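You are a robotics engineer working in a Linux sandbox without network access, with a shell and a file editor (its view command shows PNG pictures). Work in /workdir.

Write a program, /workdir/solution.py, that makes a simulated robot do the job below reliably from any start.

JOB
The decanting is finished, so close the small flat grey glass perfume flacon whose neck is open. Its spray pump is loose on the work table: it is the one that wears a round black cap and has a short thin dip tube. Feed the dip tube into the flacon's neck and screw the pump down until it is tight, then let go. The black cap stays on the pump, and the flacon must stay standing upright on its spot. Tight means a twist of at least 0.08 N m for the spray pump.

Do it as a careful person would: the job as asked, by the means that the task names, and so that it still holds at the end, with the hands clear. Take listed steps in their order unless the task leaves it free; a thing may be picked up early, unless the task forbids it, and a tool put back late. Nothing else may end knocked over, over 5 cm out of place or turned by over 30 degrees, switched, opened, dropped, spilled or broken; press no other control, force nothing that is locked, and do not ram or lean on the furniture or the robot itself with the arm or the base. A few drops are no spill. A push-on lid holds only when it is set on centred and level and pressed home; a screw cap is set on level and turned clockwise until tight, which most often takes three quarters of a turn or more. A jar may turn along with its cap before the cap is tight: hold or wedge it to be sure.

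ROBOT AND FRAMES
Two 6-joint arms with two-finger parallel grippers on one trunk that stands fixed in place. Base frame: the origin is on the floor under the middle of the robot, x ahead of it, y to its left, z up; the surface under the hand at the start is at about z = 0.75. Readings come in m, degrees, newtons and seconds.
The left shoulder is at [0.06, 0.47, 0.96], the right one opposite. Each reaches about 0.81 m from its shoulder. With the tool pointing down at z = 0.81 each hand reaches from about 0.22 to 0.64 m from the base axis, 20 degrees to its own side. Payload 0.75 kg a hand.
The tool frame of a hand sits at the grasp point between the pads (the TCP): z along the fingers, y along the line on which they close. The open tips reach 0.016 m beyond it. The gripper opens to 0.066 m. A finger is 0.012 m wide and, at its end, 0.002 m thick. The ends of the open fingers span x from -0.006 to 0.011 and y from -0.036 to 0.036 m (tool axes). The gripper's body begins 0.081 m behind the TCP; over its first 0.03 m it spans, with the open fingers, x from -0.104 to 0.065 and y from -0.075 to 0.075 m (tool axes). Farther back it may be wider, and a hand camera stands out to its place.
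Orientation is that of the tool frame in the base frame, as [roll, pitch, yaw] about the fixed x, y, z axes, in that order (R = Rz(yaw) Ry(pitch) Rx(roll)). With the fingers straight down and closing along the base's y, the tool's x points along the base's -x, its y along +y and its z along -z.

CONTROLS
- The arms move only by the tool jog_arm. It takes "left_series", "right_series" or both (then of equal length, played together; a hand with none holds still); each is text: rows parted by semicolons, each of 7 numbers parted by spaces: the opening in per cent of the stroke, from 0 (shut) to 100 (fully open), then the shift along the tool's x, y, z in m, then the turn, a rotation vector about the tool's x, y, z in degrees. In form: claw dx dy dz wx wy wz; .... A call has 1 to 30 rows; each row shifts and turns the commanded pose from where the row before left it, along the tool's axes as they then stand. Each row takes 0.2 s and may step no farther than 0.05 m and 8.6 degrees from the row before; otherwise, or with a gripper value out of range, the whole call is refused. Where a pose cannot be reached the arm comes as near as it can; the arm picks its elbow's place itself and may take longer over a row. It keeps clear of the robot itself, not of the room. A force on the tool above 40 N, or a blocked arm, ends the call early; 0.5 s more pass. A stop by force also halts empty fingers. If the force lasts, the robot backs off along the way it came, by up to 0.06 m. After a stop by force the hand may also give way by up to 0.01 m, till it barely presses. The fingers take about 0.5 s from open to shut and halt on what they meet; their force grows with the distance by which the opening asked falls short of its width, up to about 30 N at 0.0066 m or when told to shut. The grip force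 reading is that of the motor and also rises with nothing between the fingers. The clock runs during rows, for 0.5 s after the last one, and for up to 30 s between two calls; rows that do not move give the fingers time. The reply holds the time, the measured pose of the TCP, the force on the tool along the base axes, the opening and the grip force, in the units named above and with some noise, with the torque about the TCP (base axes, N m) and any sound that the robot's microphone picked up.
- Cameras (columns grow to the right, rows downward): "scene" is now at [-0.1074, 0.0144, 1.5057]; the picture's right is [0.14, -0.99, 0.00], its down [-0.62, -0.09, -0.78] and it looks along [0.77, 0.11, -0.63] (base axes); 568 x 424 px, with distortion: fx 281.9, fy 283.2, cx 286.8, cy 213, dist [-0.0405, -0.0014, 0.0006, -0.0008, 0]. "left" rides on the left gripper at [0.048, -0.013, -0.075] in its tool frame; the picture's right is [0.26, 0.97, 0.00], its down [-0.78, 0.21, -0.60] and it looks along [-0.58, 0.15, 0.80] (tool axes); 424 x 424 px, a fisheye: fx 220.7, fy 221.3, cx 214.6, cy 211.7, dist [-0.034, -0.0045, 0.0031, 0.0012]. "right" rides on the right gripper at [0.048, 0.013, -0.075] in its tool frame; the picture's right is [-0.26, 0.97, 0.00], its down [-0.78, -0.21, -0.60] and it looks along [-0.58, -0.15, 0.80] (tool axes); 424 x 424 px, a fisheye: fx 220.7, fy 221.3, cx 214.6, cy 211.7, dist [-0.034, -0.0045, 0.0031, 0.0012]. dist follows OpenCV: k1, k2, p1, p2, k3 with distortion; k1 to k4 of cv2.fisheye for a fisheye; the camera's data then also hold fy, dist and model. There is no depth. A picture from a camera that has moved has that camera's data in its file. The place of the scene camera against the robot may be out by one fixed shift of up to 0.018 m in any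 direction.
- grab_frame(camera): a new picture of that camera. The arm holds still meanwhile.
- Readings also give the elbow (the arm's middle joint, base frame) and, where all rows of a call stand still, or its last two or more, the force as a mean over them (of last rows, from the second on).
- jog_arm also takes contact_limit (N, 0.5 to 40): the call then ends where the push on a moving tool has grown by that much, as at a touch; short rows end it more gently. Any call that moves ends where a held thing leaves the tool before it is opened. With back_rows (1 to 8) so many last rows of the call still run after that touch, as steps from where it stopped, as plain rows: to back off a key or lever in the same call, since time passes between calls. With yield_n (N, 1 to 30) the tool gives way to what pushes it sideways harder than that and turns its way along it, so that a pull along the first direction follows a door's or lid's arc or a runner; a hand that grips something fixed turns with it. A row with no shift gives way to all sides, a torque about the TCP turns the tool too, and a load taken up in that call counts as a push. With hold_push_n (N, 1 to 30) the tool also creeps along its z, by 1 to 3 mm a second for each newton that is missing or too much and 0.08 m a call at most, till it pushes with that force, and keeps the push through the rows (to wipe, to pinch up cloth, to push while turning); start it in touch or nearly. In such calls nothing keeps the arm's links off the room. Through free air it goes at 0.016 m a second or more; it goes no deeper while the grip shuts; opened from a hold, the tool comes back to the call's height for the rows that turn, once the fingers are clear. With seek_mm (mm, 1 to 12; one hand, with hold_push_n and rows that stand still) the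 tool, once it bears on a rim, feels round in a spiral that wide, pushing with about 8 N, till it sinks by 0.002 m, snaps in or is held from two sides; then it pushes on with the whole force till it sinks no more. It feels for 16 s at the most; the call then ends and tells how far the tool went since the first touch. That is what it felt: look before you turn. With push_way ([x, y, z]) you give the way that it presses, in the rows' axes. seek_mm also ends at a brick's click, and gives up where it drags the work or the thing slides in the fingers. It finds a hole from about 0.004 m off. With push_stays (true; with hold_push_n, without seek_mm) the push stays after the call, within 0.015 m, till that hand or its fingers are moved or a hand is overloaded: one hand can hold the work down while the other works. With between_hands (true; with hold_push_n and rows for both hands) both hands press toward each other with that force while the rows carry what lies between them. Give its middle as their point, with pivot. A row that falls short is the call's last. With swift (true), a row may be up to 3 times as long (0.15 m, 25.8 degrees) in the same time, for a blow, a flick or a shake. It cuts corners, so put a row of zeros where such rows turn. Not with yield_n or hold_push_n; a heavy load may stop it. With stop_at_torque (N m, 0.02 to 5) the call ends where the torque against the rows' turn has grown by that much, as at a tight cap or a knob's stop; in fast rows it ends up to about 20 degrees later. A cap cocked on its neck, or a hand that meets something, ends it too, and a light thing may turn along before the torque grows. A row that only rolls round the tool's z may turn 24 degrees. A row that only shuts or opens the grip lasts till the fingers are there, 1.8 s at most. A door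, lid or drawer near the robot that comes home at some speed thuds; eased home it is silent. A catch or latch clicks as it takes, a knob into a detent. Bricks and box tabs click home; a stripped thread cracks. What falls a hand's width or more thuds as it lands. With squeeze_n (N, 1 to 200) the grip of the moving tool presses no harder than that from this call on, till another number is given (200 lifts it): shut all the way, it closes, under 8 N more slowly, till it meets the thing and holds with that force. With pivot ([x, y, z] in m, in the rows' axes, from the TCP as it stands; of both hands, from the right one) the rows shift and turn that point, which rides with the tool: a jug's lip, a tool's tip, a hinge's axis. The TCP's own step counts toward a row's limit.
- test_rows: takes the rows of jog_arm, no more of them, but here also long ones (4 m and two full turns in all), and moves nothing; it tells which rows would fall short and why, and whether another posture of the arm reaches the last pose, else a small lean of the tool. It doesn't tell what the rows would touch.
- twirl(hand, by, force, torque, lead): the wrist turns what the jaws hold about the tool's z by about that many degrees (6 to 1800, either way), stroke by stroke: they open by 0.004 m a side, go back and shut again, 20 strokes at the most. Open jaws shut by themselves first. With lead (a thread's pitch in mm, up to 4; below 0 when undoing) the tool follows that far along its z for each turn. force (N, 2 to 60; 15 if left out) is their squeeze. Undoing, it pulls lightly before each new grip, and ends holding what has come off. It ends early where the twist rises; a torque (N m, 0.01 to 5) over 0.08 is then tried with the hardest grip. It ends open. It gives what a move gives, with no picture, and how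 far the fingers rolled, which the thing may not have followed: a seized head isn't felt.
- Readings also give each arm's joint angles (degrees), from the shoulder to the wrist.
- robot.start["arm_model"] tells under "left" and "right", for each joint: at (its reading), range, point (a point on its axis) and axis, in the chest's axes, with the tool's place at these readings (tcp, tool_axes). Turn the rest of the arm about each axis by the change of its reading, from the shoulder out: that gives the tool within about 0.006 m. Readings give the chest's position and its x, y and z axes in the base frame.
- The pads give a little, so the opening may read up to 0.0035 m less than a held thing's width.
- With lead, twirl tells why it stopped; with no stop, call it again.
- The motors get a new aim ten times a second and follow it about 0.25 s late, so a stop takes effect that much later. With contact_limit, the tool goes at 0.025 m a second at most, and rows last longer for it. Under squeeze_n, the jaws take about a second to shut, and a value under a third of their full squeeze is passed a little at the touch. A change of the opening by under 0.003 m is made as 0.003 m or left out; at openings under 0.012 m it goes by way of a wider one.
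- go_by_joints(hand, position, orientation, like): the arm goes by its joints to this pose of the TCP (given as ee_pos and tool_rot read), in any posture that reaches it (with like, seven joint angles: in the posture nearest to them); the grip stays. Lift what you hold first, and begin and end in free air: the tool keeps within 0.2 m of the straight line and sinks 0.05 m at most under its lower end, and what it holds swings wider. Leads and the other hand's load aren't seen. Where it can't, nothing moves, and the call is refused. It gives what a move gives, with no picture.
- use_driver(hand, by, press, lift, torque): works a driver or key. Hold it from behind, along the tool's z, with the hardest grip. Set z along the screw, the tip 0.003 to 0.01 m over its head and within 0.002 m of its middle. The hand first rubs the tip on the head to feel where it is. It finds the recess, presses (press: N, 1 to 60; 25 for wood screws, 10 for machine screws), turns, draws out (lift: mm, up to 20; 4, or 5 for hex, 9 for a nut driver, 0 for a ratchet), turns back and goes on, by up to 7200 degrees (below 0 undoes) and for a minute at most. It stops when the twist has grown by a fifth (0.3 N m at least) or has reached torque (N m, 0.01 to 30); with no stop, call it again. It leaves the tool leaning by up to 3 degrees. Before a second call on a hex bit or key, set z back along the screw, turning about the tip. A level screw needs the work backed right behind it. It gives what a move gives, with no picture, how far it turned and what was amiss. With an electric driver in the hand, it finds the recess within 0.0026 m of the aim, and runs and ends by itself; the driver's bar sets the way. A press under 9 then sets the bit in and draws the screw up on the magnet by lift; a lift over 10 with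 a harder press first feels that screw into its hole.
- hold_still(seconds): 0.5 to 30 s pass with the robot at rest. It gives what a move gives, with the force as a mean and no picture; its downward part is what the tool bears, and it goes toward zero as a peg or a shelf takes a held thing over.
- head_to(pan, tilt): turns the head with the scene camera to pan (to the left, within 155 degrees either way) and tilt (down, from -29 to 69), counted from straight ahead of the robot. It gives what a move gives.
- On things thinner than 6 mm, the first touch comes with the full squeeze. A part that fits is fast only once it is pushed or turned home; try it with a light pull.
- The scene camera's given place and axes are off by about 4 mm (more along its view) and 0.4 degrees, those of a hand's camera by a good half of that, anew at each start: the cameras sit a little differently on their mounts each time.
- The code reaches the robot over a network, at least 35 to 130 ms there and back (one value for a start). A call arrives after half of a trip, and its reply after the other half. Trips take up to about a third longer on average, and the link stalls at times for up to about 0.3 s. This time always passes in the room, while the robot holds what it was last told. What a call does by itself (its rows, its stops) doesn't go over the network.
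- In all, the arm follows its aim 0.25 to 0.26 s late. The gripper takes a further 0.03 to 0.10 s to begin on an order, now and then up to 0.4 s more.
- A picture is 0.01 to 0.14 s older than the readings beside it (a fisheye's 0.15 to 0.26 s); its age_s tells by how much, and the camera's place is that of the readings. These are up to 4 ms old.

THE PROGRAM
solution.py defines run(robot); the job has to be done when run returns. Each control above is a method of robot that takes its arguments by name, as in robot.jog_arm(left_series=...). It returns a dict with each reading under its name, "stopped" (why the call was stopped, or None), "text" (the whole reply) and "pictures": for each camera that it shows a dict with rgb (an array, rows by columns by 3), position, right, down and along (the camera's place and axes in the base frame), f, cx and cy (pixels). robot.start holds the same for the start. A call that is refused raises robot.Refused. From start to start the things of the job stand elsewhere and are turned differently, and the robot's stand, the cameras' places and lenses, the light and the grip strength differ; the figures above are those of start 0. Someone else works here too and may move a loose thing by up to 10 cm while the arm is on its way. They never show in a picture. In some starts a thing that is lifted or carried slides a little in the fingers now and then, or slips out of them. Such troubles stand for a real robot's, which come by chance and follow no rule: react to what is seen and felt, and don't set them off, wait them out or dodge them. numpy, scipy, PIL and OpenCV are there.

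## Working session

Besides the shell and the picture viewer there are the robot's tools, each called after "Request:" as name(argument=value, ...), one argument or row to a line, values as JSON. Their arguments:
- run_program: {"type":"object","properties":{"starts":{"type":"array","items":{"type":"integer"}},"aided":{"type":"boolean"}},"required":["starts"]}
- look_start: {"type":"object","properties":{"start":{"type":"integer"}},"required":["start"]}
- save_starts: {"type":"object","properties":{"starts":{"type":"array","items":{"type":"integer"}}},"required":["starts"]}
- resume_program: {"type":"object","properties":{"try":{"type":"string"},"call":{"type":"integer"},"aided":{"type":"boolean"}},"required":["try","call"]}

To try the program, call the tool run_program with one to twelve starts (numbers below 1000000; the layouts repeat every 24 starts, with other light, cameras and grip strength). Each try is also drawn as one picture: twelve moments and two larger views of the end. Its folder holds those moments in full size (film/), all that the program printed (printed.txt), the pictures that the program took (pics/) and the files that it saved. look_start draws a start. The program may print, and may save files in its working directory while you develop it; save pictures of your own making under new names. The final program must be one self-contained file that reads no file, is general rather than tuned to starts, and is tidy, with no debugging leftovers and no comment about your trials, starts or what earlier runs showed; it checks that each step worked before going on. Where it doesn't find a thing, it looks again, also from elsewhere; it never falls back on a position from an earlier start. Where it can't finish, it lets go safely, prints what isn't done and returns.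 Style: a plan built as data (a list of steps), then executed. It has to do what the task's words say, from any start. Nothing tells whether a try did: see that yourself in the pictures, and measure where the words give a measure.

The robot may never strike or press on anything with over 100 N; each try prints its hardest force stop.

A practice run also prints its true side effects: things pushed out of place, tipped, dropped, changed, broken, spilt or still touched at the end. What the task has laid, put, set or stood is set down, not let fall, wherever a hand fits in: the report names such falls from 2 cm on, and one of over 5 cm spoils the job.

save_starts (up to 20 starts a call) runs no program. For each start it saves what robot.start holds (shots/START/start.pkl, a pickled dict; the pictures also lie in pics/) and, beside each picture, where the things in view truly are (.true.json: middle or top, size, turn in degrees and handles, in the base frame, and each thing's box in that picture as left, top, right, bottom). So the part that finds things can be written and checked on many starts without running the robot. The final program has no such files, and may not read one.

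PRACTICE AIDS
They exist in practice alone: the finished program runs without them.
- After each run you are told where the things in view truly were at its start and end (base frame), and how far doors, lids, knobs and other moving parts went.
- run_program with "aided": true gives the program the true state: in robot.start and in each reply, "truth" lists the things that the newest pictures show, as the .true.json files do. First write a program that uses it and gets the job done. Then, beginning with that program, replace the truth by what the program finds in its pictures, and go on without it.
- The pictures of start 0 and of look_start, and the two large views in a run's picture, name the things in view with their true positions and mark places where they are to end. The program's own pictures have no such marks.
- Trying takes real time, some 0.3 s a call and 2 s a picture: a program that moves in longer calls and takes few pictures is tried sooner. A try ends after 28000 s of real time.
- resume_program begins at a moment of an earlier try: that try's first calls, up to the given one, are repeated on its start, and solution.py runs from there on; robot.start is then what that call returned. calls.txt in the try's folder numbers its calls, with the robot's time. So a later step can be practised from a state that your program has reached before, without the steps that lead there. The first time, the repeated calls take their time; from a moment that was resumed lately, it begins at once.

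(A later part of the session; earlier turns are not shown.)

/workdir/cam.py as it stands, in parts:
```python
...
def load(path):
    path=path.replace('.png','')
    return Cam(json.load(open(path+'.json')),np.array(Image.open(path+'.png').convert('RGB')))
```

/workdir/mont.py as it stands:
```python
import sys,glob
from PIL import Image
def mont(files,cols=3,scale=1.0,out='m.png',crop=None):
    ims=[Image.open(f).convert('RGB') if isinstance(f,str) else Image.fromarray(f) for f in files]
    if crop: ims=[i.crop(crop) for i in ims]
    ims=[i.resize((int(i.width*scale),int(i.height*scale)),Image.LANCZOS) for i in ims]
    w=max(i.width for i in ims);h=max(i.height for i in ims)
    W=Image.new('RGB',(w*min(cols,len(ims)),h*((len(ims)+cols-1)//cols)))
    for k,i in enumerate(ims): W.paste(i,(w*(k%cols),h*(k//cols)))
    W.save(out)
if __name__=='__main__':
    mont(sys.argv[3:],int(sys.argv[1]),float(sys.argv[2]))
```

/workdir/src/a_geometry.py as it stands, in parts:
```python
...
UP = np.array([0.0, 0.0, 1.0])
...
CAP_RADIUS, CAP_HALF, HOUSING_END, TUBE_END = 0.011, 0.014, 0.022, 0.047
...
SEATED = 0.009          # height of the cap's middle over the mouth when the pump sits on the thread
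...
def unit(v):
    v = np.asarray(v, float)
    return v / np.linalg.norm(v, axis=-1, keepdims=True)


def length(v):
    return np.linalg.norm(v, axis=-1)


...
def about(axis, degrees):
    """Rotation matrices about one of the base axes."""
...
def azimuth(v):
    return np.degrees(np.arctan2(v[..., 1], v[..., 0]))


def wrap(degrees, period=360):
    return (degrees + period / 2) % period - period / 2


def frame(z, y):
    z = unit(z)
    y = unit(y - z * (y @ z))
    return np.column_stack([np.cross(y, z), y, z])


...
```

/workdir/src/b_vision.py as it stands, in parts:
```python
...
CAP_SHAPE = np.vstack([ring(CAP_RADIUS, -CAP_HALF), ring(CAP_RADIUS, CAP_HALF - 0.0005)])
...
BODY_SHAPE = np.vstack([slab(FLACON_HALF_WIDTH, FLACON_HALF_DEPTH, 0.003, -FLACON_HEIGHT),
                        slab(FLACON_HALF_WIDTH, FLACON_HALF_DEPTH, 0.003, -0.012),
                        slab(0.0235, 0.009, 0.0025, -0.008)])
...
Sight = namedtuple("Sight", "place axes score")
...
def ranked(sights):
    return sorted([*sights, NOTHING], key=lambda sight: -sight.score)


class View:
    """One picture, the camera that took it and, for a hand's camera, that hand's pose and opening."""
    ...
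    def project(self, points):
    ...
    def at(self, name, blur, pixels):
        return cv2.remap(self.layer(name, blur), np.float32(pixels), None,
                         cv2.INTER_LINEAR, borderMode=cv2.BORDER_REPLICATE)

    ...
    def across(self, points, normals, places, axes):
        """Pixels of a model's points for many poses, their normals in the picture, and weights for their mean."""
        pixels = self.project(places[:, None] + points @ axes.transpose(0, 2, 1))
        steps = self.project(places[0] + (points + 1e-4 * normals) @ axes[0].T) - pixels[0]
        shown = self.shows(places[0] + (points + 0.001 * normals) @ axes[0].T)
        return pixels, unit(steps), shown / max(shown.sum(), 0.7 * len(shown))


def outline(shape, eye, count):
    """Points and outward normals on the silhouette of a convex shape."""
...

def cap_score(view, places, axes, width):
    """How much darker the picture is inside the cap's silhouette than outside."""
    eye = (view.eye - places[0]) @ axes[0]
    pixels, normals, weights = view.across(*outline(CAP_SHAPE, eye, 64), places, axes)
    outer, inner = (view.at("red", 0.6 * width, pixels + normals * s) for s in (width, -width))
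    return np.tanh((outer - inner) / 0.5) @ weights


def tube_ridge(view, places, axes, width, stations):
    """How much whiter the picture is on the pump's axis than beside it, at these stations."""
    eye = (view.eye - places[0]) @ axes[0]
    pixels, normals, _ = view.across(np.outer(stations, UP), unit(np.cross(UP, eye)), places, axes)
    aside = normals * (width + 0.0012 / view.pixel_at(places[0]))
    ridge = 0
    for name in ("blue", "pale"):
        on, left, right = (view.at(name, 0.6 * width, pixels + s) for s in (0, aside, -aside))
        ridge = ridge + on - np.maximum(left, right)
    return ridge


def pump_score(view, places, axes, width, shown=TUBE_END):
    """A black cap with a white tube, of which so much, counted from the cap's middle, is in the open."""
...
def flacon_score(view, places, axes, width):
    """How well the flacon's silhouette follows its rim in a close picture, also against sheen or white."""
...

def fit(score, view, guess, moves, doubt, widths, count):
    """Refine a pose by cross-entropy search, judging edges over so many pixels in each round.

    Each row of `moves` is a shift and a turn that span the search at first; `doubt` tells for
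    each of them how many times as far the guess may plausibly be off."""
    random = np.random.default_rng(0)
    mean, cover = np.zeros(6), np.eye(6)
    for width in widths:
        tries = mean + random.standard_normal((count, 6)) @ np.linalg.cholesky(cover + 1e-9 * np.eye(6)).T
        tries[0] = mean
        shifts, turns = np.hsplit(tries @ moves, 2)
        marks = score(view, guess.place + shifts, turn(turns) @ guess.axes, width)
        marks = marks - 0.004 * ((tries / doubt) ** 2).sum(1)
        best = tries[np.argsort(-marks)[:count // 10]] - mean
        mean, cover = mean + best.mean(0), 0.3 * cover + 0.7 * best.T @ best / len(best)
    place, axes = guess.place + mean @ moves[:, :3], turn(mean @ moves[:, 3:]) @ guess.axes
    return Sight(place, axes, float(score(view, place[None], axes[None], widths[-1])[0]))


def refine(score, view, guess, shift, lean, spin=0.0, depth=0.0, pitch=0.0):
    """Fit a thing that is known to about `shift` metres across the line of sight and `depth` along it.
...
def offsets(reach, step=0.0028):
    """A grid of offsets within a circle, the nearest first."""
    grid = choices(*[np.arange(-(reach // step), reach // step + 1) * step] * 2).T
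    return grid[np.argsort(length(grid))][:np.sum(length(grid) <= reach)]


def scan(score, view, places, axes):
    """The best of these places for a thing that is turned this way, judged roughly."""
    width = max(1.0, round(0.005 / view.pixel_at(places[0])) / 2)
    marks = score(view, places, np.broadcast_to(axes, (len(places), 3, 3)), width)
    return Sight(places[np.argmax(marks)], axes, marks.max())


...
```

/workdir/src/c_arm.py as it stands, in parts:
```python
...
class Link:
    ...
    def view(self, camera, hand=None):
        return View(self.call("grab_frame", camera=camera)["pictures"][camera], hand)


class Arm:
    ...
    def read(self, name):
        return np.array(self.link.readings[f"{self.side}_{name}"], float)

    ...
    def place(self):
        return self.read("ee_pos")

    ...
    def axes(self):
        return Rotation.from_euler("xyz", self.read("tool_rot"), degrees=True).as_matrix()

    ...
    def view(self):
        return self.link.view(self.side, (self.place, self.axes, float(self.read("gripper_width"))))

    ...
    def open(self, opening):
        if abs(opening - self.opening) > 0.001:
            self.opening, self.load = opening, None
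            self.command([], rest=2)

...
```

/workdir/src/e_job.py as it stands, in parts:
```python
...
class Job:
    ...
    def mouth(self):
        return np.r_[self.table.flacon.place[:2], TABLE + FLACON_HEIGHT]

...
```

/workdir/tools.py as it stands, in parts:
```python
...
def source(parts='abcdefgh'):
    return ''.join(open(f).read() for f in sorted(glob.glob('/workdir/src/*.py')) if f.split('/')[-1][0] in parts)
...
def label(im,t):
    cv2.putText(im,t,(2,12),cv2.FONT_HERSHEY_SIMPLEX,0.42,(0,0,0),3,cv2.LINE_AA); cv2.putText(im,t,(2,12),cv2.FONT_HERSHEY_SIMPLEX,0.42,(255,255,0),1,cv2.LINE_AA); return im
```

```bash
cd /workdir && for r in 013 014 017; do echo "## $r"; cat runs/${r}_start22/printed.txt | cut -c1-170; done
```

```text
## 013
 pump [0.3139 0.0476 0.8079] [ 0.0612 -0.0068 -0.9981] [ 0.65 -0.13] tool [6.4 3.7 8.7] [-0.0539  0.0003  0.9985]
   to left [0.3125 0.0459 0.8175] first [ 0.8 -0.5 -2.6] n 1 last [-0.1  0.3  0.9] [-0.1 -0.3 -0.3]
push 24 [ 3.  -6.  18.9] [ 0.   0.5 -0.3] [ 0.0585  3.1812  1.0238 -0.1208  0.5205  0.4977]
    T small perfume  ([0.311, 0.038, 0.776], 13.0, 0)    T round flacon c ([0.311, 0.038, 0.809], 50.0, 1)    T spray pump None
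turn -2 {} went 1.4 [ 1.9 -5.1 20. ] -0.08 []
turn 32 {'stop_at_torque': 0.04} went -30.3 [ 4.9 -8.8  2.6] -0.1 ['stopped in row 8 (left hand): the torque grew by the amount asked; the commanded pose is now the measu
    T small perfume  ([0.31, 0.038, 0.776], 13.0, 0)    T round flacon c ([0.31, 0.038, 0.809], 28.0, 0)    T spray pump None
push 24 [ 1.6 -2.7  1.3] [0.  0.  0.1] [ 0.081   3.178   1.0958 -0.0624  0.3953 -0.1559]
turn -2 {} went 1.8 [ 0.5 -1.9  1.9] -0.08 []
turn 32 {'stop_at_torque': 0.07} went -31.0 [ 4.8 -6.6  2. ] 0.04 []
    T small perfume  ([0.309, 0.037, 0.776], -2.0, 0)    T round flacon c ([0.309, 0.037, 0.809], 0.0, 1)    T spray pump None
push 24 [ 3.5 -5.7  2.6] [ 0.  -0.1  0.1] [ 0.0676  3.1706  1.1098 -0.1953  0.4895  0.0978]
turn -2 {} went 1.2 [ 0.6 -1.6  1.3] -0.08 []
turn 32 {'stop_at_torque': 0.1} went -31.3 [ 3.4 -6.6  2.3] 0.04 []
    T small perfume  ([0.307, 0.036, 0.776], -15.0, 0)    T round flacon c ([0.306, 0.036, 0.809], -31.0, 1)    T spray pump None
push 24 [ 2.5 -7.6  2. ] [0. 0. 0.] [ 0.0027  3.1673  1.0979 -0.2989  0.5563  0.0561]
turn -2 {} went 1.3 [ 2.6 -6.5  2.1] -0.05 []
turn 32 {'stop_at_torque': 0.14} went -31.0 [-1.2  1.6  1.7] 0.1 []
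    T small perfume  ([0.305, 0.038, 0.776], -28.0, 1)    T round flacon c ([0.305, 0.038, 0.809], -60.0, 1)    T spray pump None
push 24 [ 3.8 -6.8  2.5] [0.4 0.1 0. ] [-0.0163  3.179   1.0655 -0.101   0.2713  0.0014]
turn -2 {} went 1.1 [-6.5  8.5  1.1] 0.0 []
turn 32 {'stop_at_torque': 0.2} went -31.2 [-1.4 -0.5  1.4] 0.01 []
    T small perfume  ([0.305, 0.039, 0.777], -56.0, 1)    T round flacon c ([0.304, 0.039, 0.809], -90.0, 2)    T spray pump None
push 24 [-5.5  6.8 -0.3] [ 0.  -0.1  0. ] [-0.003   3.1577  1.11   -0.2004  0.1597 -0.0022]
turn -140 {} went 139.0 [-1.6  2.8  0.7] -0.15 []
    T small perfume  ([0.312, 0.039, 0.776], 81.0, 1)    T round flacon c ([0.312, 0.039, 0.809], 49.0, 2)    T spray pump None
 pump [0.3171 0.0387 0.8041] [-0.0086  0.0642 -0.9979] [ 0.77 -0.19] tool [-1.6  1.4 31. ] [-0.0958 -0.0514  0.9941]
   to left [0.3191 0.0396 0.8175] first [ 4.2 -6.  19.4] n 3 last [-0.9  1.  -1.6] [-0.   0.1 -0.1]
push 18 [-5.8 10.3 15.8] [ 0.   0.3 -0.7] [ 0.139   5.2579  2.1028 -0.073   0.3843 -0.7171]
turn -180 {} went 179.7 [ 5.7 -8.6 14.9] -0.04 []
    T small perfume  ([0.316, 0.035, 0.776], 82.0, 2)    T round flacon c ([0.315, 0.035, 0.81], -146.0, 2)    T spray pump None
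 pump [0.3169 0.0416 0.8055] [ 0.0233  0.0261 -0.9994] [0.84 0.04] tool [-1.7  3.1  8.7] [-0.039  -0.0245  0.9989]
   to left [0.3189 0.0425 0.8175] first [ 0.2  0.8 -3.4] n 3 last [0.4 0.4 0.5] [-0.3 -0.2 -0. ]
push 18 [ 0.5  1.1 16.9] [0.1 0.2 0. ] [ 0.307   5.31    1.8523  0.2598  0.5908 -0.3647]
turn -120 {} went 119.2 [ 1.9  0.2 17.8] -0.03 []
    T small perfume  ([0.316, 0.035, 0.776], 82.0, 1)    T round flacon c ([0.316, 0.035, 0.811], -26.0, 2)    T spray pump None
    T small perfume  ([0.315, 0.041, 0.777], 83.0, 2)    T round flacon c ([0.314, 0.04, 0.811], -25.0, 2)    T spray pump None
## 014
 pump [0.326  0.0435 0.7956] [ 0.1427  0.1826 -0.9728] [0.05 0.6 ] tool [-6.1 -2.9 20.9] [-0.2185  0.0499  0.9746]
   to left [0.3265 0.0413 0.8175] first [-0.4 -1.5  3.9] n 3 last [ 0.  -0.7  0.2] [-0.   0.4  0.2]
push 26 [ 4.3 -6.1 19.8] [ 0.5  0.7 -2.4]
    T small perfume  ([0.318, 0.028, 0.776], 6.0, 1)    T round flacon c ([0.318, 0.029, 0.809], 43.0, 1)    T spray pump None
turn -1 {} went 0.7 lag 0.96 [ 6.6 -7.9 20.7] tz 0.012 []
turn 32 {'stop_at_torque': 0.05} went -25.1 lag 0.0 [ 5.  -8.7  1.3] tz 0.121 ['stopped in row 8 (left hand): the torque grew by the amount asked; the commanded pose is n
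    T small perfume  ([0.316, 0.031, 0.776], 3.0, 2)    T round flacon c ([0.316, 0.033, 0.809], 30.0, 2)    T spray pump None
push 26 [ 2.5 -3.2 21.5] [-0.1  0.1 -2.3]
turn -1 {} went 1.1 lag -0.5 [-3.   4.3 19.8] tz -0.002 []
turn 32 {'stop_at_torque': 0.08} went -31.6 lag -0.95 [-3.4  2.4 22. ] tz -0.111 []
    T small perfume  ([0.314, 0.035, 0.776], -2.0, 1)    T round flacon c ([0.314, 0.036, 0.809], 0.0, 1)    T spray pump None
turn -1 {} went 0.2 lag -0.15 [-4.1  3.6 21.6] tz 0.029 []
turn 32 {'stop_at_torque': 0.11} went -30.9 lag -1.23 [-2.1 -0.9 24.5] tz -0.148 []
    T small perfume  ([0.313, 0.038, 0.776], -5.0, 0)    T round flacon c ([0.313, 0.038, 0.809], -31.0, 0)    T spray pump None
turn -1 {} went 0.1 lag -0.31 [-2.4 -1.1 24.3] tz -0.019 []
turn 32 {'stop_at_torque': 0.15} went -31.3 lag -1.01 [-5.4  1.8 25.6] tz -0.136 []
    T small perfume  ([0.314, 0.039, 0.776], -6.0, 0)    T round flacon c ([0.314, 0.039, 0.809], -62.0, 0)    T spray pump None
turn -1 {} went -0.0 lag -0.01 [-3.3 -3.5 26.2] tz 0.048 []
turn 32 {'stop_at_torque': 0.2} went -30.6 lag 0.0 [-1.2 -0.3  2.5] tz 0.06 ['stopped in row 11 (left hand): the torque grew by the amount asked; the commanded pose is no
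    T small perfume  ([0.315, 0.039, 0.776], -8.0, 0)    T round flacon c ([0.315, 0.039, 0.809], -93.0, 0)    T spray pump None
push 26 [ 2.2 -3.2 30.5] [0.4 0.3 0. ]
turn -20 {} went 19.8 lag 0.06 [-1.5  0.4  0.5] tz 0.07 []
turn 20 {} went -19.4 lag -0.49 [-1.5  1.   1.8] tz -0.059 []
turn -1 {} went 0.5 lag 0.01 [-1.3  0.   3.4] tz 0.051 []
turn 32 {'stop_at_torque': 0.02} went -31.4 lag -0.61 [ 2.9 -6.6  5.1] tz -0.042 []
time: 266.8
left_ee_pos: [0.3157, 0.0359, 0.8112]
left_tool_rot: [-179.7, 0.7, 6.3]
left_ft_force: [-2.6, 3.6, -0.6]
left_mean force: [-1.8, 4.09, 0.61]
left_ft_torque: [-0.23, -0.06, 0.01]
left_gripper_width: 0.0
left_grip_force: 26.1
left_joint angles: [59.3, 40.4, 0.0, 77.2, 0.5, 62.9, -114.6]
left_elbow: [0.182, 0.264, 1.15]
right_ee_pos: [0.2613, -0.0395, 0.8167]
right_tool_rot: [180.0, 55.4, -129.8]
right_ft_force: [0.8, -0.3, 0.3]
right_mean force: [0.16, 0.06, -0.06]
right_ft_torque: [-0.01, -0.02, 0.0]
right_gripper_width: 0.066
right_grip_force: 0.1
right_joint angles: [72.5, 27.0, 0.0, 127.3, -144.5, 32.6, 162.1]
right_elbow: [0.117, -0.2899, 1.2]
chest position: [-0.0, 0.0001, 0.96]
chest axes: [[1.0, 0.0, 0.0], [0.0, 1.0, 0.0], [0.0, 0.0, 1.0]]
head pan, tilt: [6.1, 57.2]
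fingers rolled: 60.0
strokes: 1
stopped: the grip shut on nothing
    T small perfume  ([0.339, 0.033, 0.776], -115.0, 0)    T round flacon c ([0.339, 0.033, 0.809], 145.0, 0)    T spray pump None
## 017
  turn rate 24 T 0.02 went 142.9 -0.34/0.02 Fz -2.7  
  turn rate 24 T 0.04 went 143.2 -0.06/-0.07 Fz -0.2  
  turn rate 24 T 0.07 went 143.2 -0.34/-0.02 Fz -0.1  
push 24 [  7.7 -10.5  19.9] [ 0.   0.6 -0.9]
  turn rate 24 T 0.12 went 70.7 0.00/0.12 Fz 3.3 stopped in row 4 ( 
     flacon [0.321, 0.038, 0.776] 2.0 0 cap [0.321, 0.038, 0.809] -9.0
push 24 [ 5.1 -8.5 21.2] [ 0.8  1.  -2.1]
  turn rate 24 T 0.08 went 65.4 0.00/0.08 Fz 1.1 stopped in row 4 ( 
     flacon [0.315, 0.039, 0.776] -27.0 0 cap [0.315, 0.039, 0.809] -58.0
push 24 [ 5.9 -6.8 20.8] [ 1.5  1.7 -2.6]
  turn rate 24 T 0.05 went 49.9 0.00/0.08 Fz 2.4 stopped in row 3 ( 
     flacon [0.312, 0.036, 0.776] -45.0 0 cap [0.311, 0.036, 0.809] -93.0
push 24 [ 4.3 -6.2 26.5] [ 0.   0.3 -1.4]
  turn rate 5 T 0.05 went 6.1 0.00/0.14 Fz 2.8 stopped in row 3 ( 
     flacon [0.315, 0.037, 0.776] -44.0 0 cap [0.314, 0.037, 0.809] -98.0
push 24 [ 1.3 -2.1 24.2] [ 0.1  0.4 -0.5]
  turn rate 5 T 0.025 went 4.7 0.00/0.13 Fz 3.9 stopped in row 3 ( 
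     flacon [0.315, 0.038, 0.776] -44.0 0 cap [0.314, 0.038, 0.809] -104.0
```

```bash
cd /workdir && python - <<'E'
import json
for c in ('left','right'):
    d=json.load(open(f'shots/0/pics/000_{c}.true.json'))
    print({k:v for k,v in d.items() if k!='things'})
    for t in d['things']:
        if any(w in t['name'] for w in ('pump','small perfume','round flacon')): print(t)
    print(len(d['things']))
E
ls runs/028_start30/pics | head -5
```

```text
{'time_s': 0.0}
{'name': 'small perfume flacon', 'centre': [0.462, -0.038, 0.776], 'size': [0.054, 0.023, 0.052], 'yaw': -108.0, 'tilt': 0, 'foot_top_z': [0.75, 0.802], 'box': [111, 138, 129, 146]}
{'name': 'round flacon cap', 'centre': [0.524, -0.03, 0.76], 'size': [0.022, 0.022, 0.028], 'yaw': -114.0, 'tilt': 90, 'foot_top_z': [0.747, 0.774]}
15
{'time_s': 0.0}
{'name': 'small perfume flacon', 'centre': [0.462, -0.038, 0.776], 'size': [0.054, 0.023, 0.052], 'yaw': -108.0, 'tilt': 0, 'foot_top_z': [0.75, 0.802], 'box': [273, 142, 305, 165]}
{'name': 'round flacon cap', 'centre': [0.524, -0.03, 0.76], 'size': [0.022, 0.022, 0.028], 'yaw': -114.0, 'tilt': 90, 'foot_top_z': [0.747, 0.774]}
15
000_left.json
000_left.png
000_right.json
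000_right.png
000_scene.json
```

```bash
cd /workdir && python - <<'E'
import re
s=open('src/b_vision.py').read()
old=s[s.index('def cap_score'):s.index('def tube_ridge')]
new='''def cap_score(view, places, axes, width):
    """How much darker the picture is on the cap's wall than beside it; the glossy top may have any shade."""
    def steps(points, normals):
        pixels, normals, weights = view.across(points, normals, places, axes)
        outer, inner = pixels + normals * width, pixels - normals * width
        red, blue = (view.at(name, 0.6 * width, outer) - view.at(name, 0.6 * width, inner) for name in ("red", "blue"))
        return red, np.maximum(np.abs(red), np.abs(red - blue)), weights

    eye = (view.eye - places[0]) @ axes[0]
    points, normals = outline(CAP_SHAPE, eye, 64)
    darker, other, weights = steps(points, normals)
    on_top = (points[:, 2] < 1e-6 - CAP_HALF) & (eye[2] < -CAP_HALF)
    marks = np.where(on_top, 0.75 * np.tanh(other / 0.5), np.tanh(darker / 0.5))
    if on_top.any():
        near = points[on_top] * [-1, -1, 1]
        facing = near[:, :2] @ eye[:2] > CAP_RADIUS ** 2
        marks[:, on_top] += 0.6 * facing * np.tanh(steps(near, normals[on_top])[0] / 0.5)
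    return marks @ weights


'''
s=s.replace(old,new)
s=s.replace('''def fit(score, view, guess,''','''def closed_score(view, places, axes, width):
    """The flacon with the cap standing on its neck, placed by its mouth."""
    return (flacon_score(view, places, axes, width)
            + cap_score(view, places + SEATED * axes[..., 2], axes * [1, -1, -1], width))


def fit(score, view, guess,''')
open('src/b_vision.py','w').write(s)
E
cat > t_c.py <<'E'
from tools import *
import sys
exec(source('ab'))
def sight(view,prev,reach):
    up=Sight(prev.place,about('z',azimuth(prev.axes[:,0])),0)
    rough=scan(closed_score,view,prev.place+offsets(reach)@frame(prev.place-view.eye,UP).T[:2],prev.axes)
    rough=ranked(scan(closed_score,view,rough.place[None],prev.axes@about('z',a)) for a in range(-40,41,8))[0]
    rough=refine(closed_score,view,rough,0.003,3,spin=4,depth=0.006,pitch=3)
    return refine(closed_score,view,rough,0.001,1,spin=2,depth=0.003,pitch=2)
ims=[]
for a in sys.argv[1:]:
    run,k=a.split(':'); L,P=pickle.load(open(glob.glob(f'runs/{run}/log.pkl')[0],'rb')); prev=None
    for n in map(int,k.split(',')):
        v=View(P[n],P[n].get('hand')); T=P[n]['truth']; true=T['F'][0]+0.026*UP
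        s=sight(v,prev or Sight(true,about('z',T['F'][1]),0),0.012 if prev else 0.03); prev=s
        cs=cap_score(v,(s.place+SEATED*s.axes[:,2])[None],(s.axes*[1,-1,-1])[None],1.5)[0]
        c2=refine(cap_score,v,Sight(s.place+SEATED*s.axes[:,2],s.axes*[1,-1,-1],0),0.001,2,depth=0.003,pitch=2)
        tool=lambda p:((p-v.hand[0])@v.hand[1]*1e3).round(1)
        print(run,n,'%.2f cap %.2f'%(s.score,cs),'err',((s.place-true)*1e3).round(1),'lean',np.degrees(s.axes[:2,2]).round(1),'yaw %.0f'%wrap(azimuth(s.axes[:,0])-T['F'][1],180),'tool',tool(s.place+SEATED*s.axes[:,2]),'| cap alone %.2f'%c2.score,tool(c2.place),np.degrees(-c2.axes[:2,2]).round(1))
        half=0.055;N=250
        Pc=s.place-0.012*UP; al=unit(Pc-v.eye); r=unit(np.cross(al,UP)); d=np.cross(al,r); gg=np.linspace(-half,half,N)
        im=cv2.remap(v.picture['rgb'],np.float32(v.project(Pc+gg[None,:,None]*r+gg[:,None,None]*d)),None,cv2.INTER_CUBIC); im=np.uint8(255*(im/255.)**0.6)
        for shape,col in ((BODY_SHAPE,(0,255,0)),(CAP_SHAPE*[1,1,-1]+SEATED*UP,(0,200,255))):
            Q=outline(shape,(v.eye-s.place)@s.axes,36)[0]; D=s.place+Q@s.axes.T-v.eye; D=D/(D@al)[:,None]*length(Pc-v.eye)
            for x,y in zip(D@r,D@d): cv2.circle(im,(int((x+half)/2/half*(N-1)*16),int((y+half)/2/half*(N-1)*16)),13,col,-1,cv2.LINE_AA,4)
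        ims.append(label(im,'%s %d %.2f'%(run[-2:],n,s.score)))
mont(ims,6,1)
E
time python t_c.py 028_start24:189,192,195,198 028_start30:147,149,152,154,156,159,171,185 028_start47:167,169,172,175,177,180,187 028_start47:204,209
```

```text
028_start24 189 1.35 cap 0.68 err [ 2.7  0.9 -5.4] lean [-2.3  0.5] yaw -2 tool [ 6.8  9.  89.6] | cap alone 0.73 [ 6.4  9.  91.5] [1.  0.3]
028_start24 192 1.35 cap 0.71 err [ 1.7 -0.7 -2.4] lean [ 0.9 -0.4] yaw 5 tool [ 3.3 -1.1 44.3] | cap alone 0.76 [ 1.9 -1.9 50.3] [ 3.5 -0.3]
028_start24 195 1.27 cap 0.76 err [ 3.6 -1.9 -2.3] lean [0.9 0.4] yaw 7 tool [ 1.8 -1.8  4.7] | cap alone 0.83 [ 0.9 -2.   6.5] [3.2 0.6]
028_start24 198 1.34 cap 0.64 err [ 0.9 -3.7 -2.3] lean [ 3.9 -0.7] yaw 3 tool [ 3.7 -3.6  5.5] | cap alone 0.75 [ 2.1 -4.3  9.4] [ 5.3 -0.4]
028_start30 147 1.58 cap 0.77 err [ 2.8  1.3 -8.9] lean [1.6 1.7] yaw 1 tool [ -3.3 -13.3  92.4] | cap alone 0.77 [ -4.3 -13.4  95.5] [3.1 2.1]
028_start30 149 1.45 cap 0.72 err [ 6.8  1.9 -9.9] lean [2.2 2.6] yaw 2 tool [ 0.1  3.2 47.6] | cap alone 0.81 [ 0.6  3.1 47.2] [ 5. -0.]
028_start30 152 1.48 cap 0.74 err [ 4.2  5.8 -2.6] lean [0.6 1.9] yaw 3 tool [3.2 1.4 6.4] | cap alone 0.79 [2.1 1.8 8.4] [4.  2.1]
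028_start30 154 1.50 cap 0.79 err [ 2.1  1.1 -0.2] lean [2.4 3.3] yaw 2 tool [-4.2 -3.   9.1] | cap alone 0.80 [-4.4 -3.   9.7] [3.3 2.3]
028_start30 156 1.40 cap 0.74 err [ 3.5  7.8 -3.4] lean [ 1.4 -0.7] yaw 8 tool [-2.   6.7 15.1] | cap alone 0.79 [-3.1  7.2 18.5] [3.3 1.3]
028_start30 159 1.34 cap 0.77 err [ 4.2  7.8 -4.4] lean [2.5 0.2] yaw 6 tool [0.5 0.6 9.7] | cap alone 0.84 [-0.4  0.8 12.1] [4.5 1.9]
028_start30 171 1.42 cap 0.78 err [ 4.9  8.6 -6.5] lean [2.9 0.7] yaw 9 tool [ 2.3  0.9 13.9] | cap alone 0.82 [ 2.2  0.9 14.4] [4.5 1.9]
028_start30 185 1.37 cap 0.79 err [ 5.8  8.6 -8.6] lean [2.8 1.1] yaw 12 tool [ 0.9  1.7 15.7] | cap alone 0.81 [ 1.   1.8 15.9] [4.4 1.9]
028_start47 167 1.30 cap 0.61 err [11.2  0.1 -8.5] lean [-2.2 -0.1] yaw 3 tool [  0.1 -12.2  94.4] | cap alone 0.70 [ -0.2 -11.1  96.9] [3. 6.]
028_start47 169 1.15 cap 0.58 err [ 7.   5.9 -3.4] lean [-3.6  2.6] yaw 3 tool [ 7.8  1.2 16.2] | cap alone 0.77 [ 7.4  1.2 17. ] [2.9 3.8]
028_start47 172 1.30 cap 0.91 err [ 7.2  5.8 -3.9] lean [7.7 1. ] yaw -4 tool [ 4.5  0.1 -0.8] | cap alone 0.93 [ 4.6  0.1 -0.8] [9.3 1.5]
028_start47 175 1.32 cap 0.83 err [ 9.2 -1.8  2.9] lean [4.5 3.1] yaw 0 tool [-6.6 -1.6  9.8] | cap alone 0.89 [-6.  -1.7  9.4] [5.9 0.2]
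028_start47 177 0.96 cap 0.58 err [ 3.3  6.6 -7.2] lean [-3.   5.4] yaw -0 tool [14.5 10.6 14.2] | cap alone 0.69 [13.3 10.7 16.7] [4.1 2.8]
028_start47 180 1.37 cap 0.79 err [10.5  7.4 -9.7] lean [10.4  5.7] yaw 2 tool [3.3 0.4 4.4] | cap alone 0.83 [3.7 0.5 3.9] [11.7  4. ]Traceback (most recent call last):
  File "/workdir/t_c.py", line 14, in <module>
    v=View(P[n],P[n].get('hand')); T=P[n]['truth']; true=T['F'][0]+0.026*UP
           ~^^^
KeyError: 187

real	0m4.611s
user	0m4.320s
sys	0m0.228s
```

View /workdir/m.png

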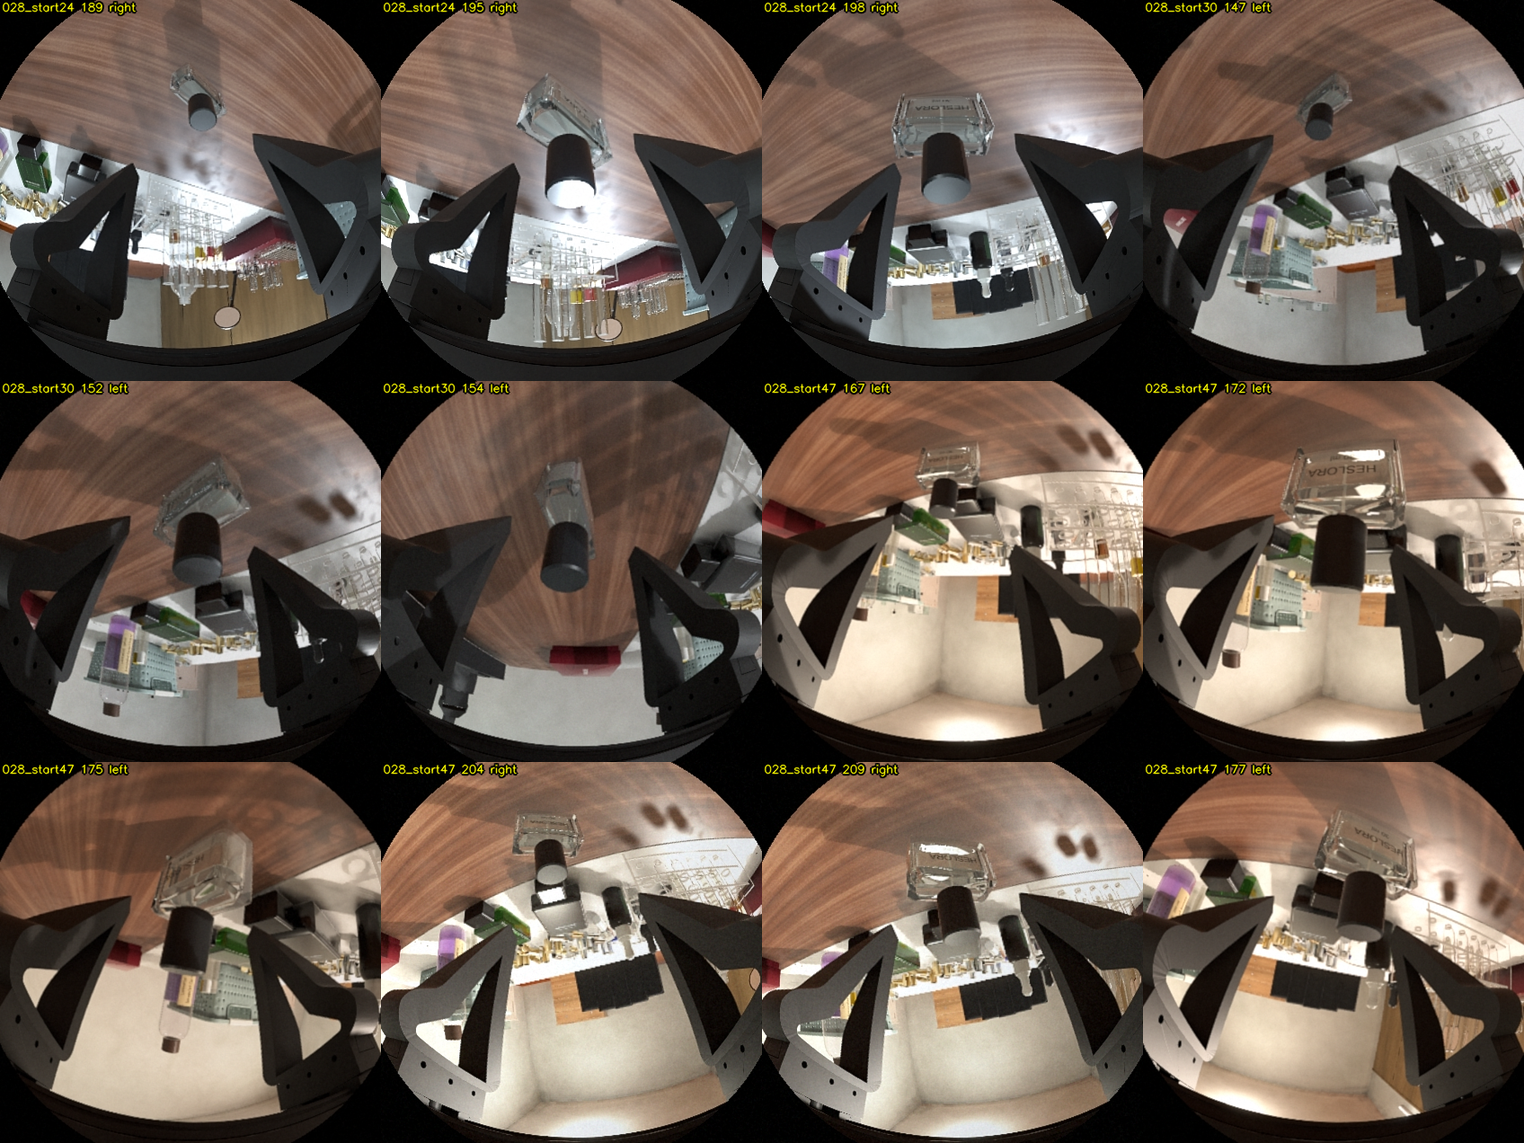

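```bash
cd /workdir && python t_c.py 028_start24:189,192,195,198 028_start30:147,149,152,154,156,159,171 028_start47:167,169,172,175,177 028_start47:204,209 | tail -2
```

```text
028_start47 204 1.66 cap 0.88 err [ -0.4 -12.8  -9.3] lean [0.5 2.1] yaw -2 tool [ 27.8 -11.2  71.6] | cap alone 0.90 [ 27.7 -11.2  72. ] [2.5 0.8]
028_start47 209 1.28 cap 0.61 err [  8.3 -14.8 -12.6] lean [-0.1  4.6] yaw -3 tool [-3.6  0.3 38.1] | cap alone 0.72 [-3.1  0.9 33.8] [4.3 0.6]
```

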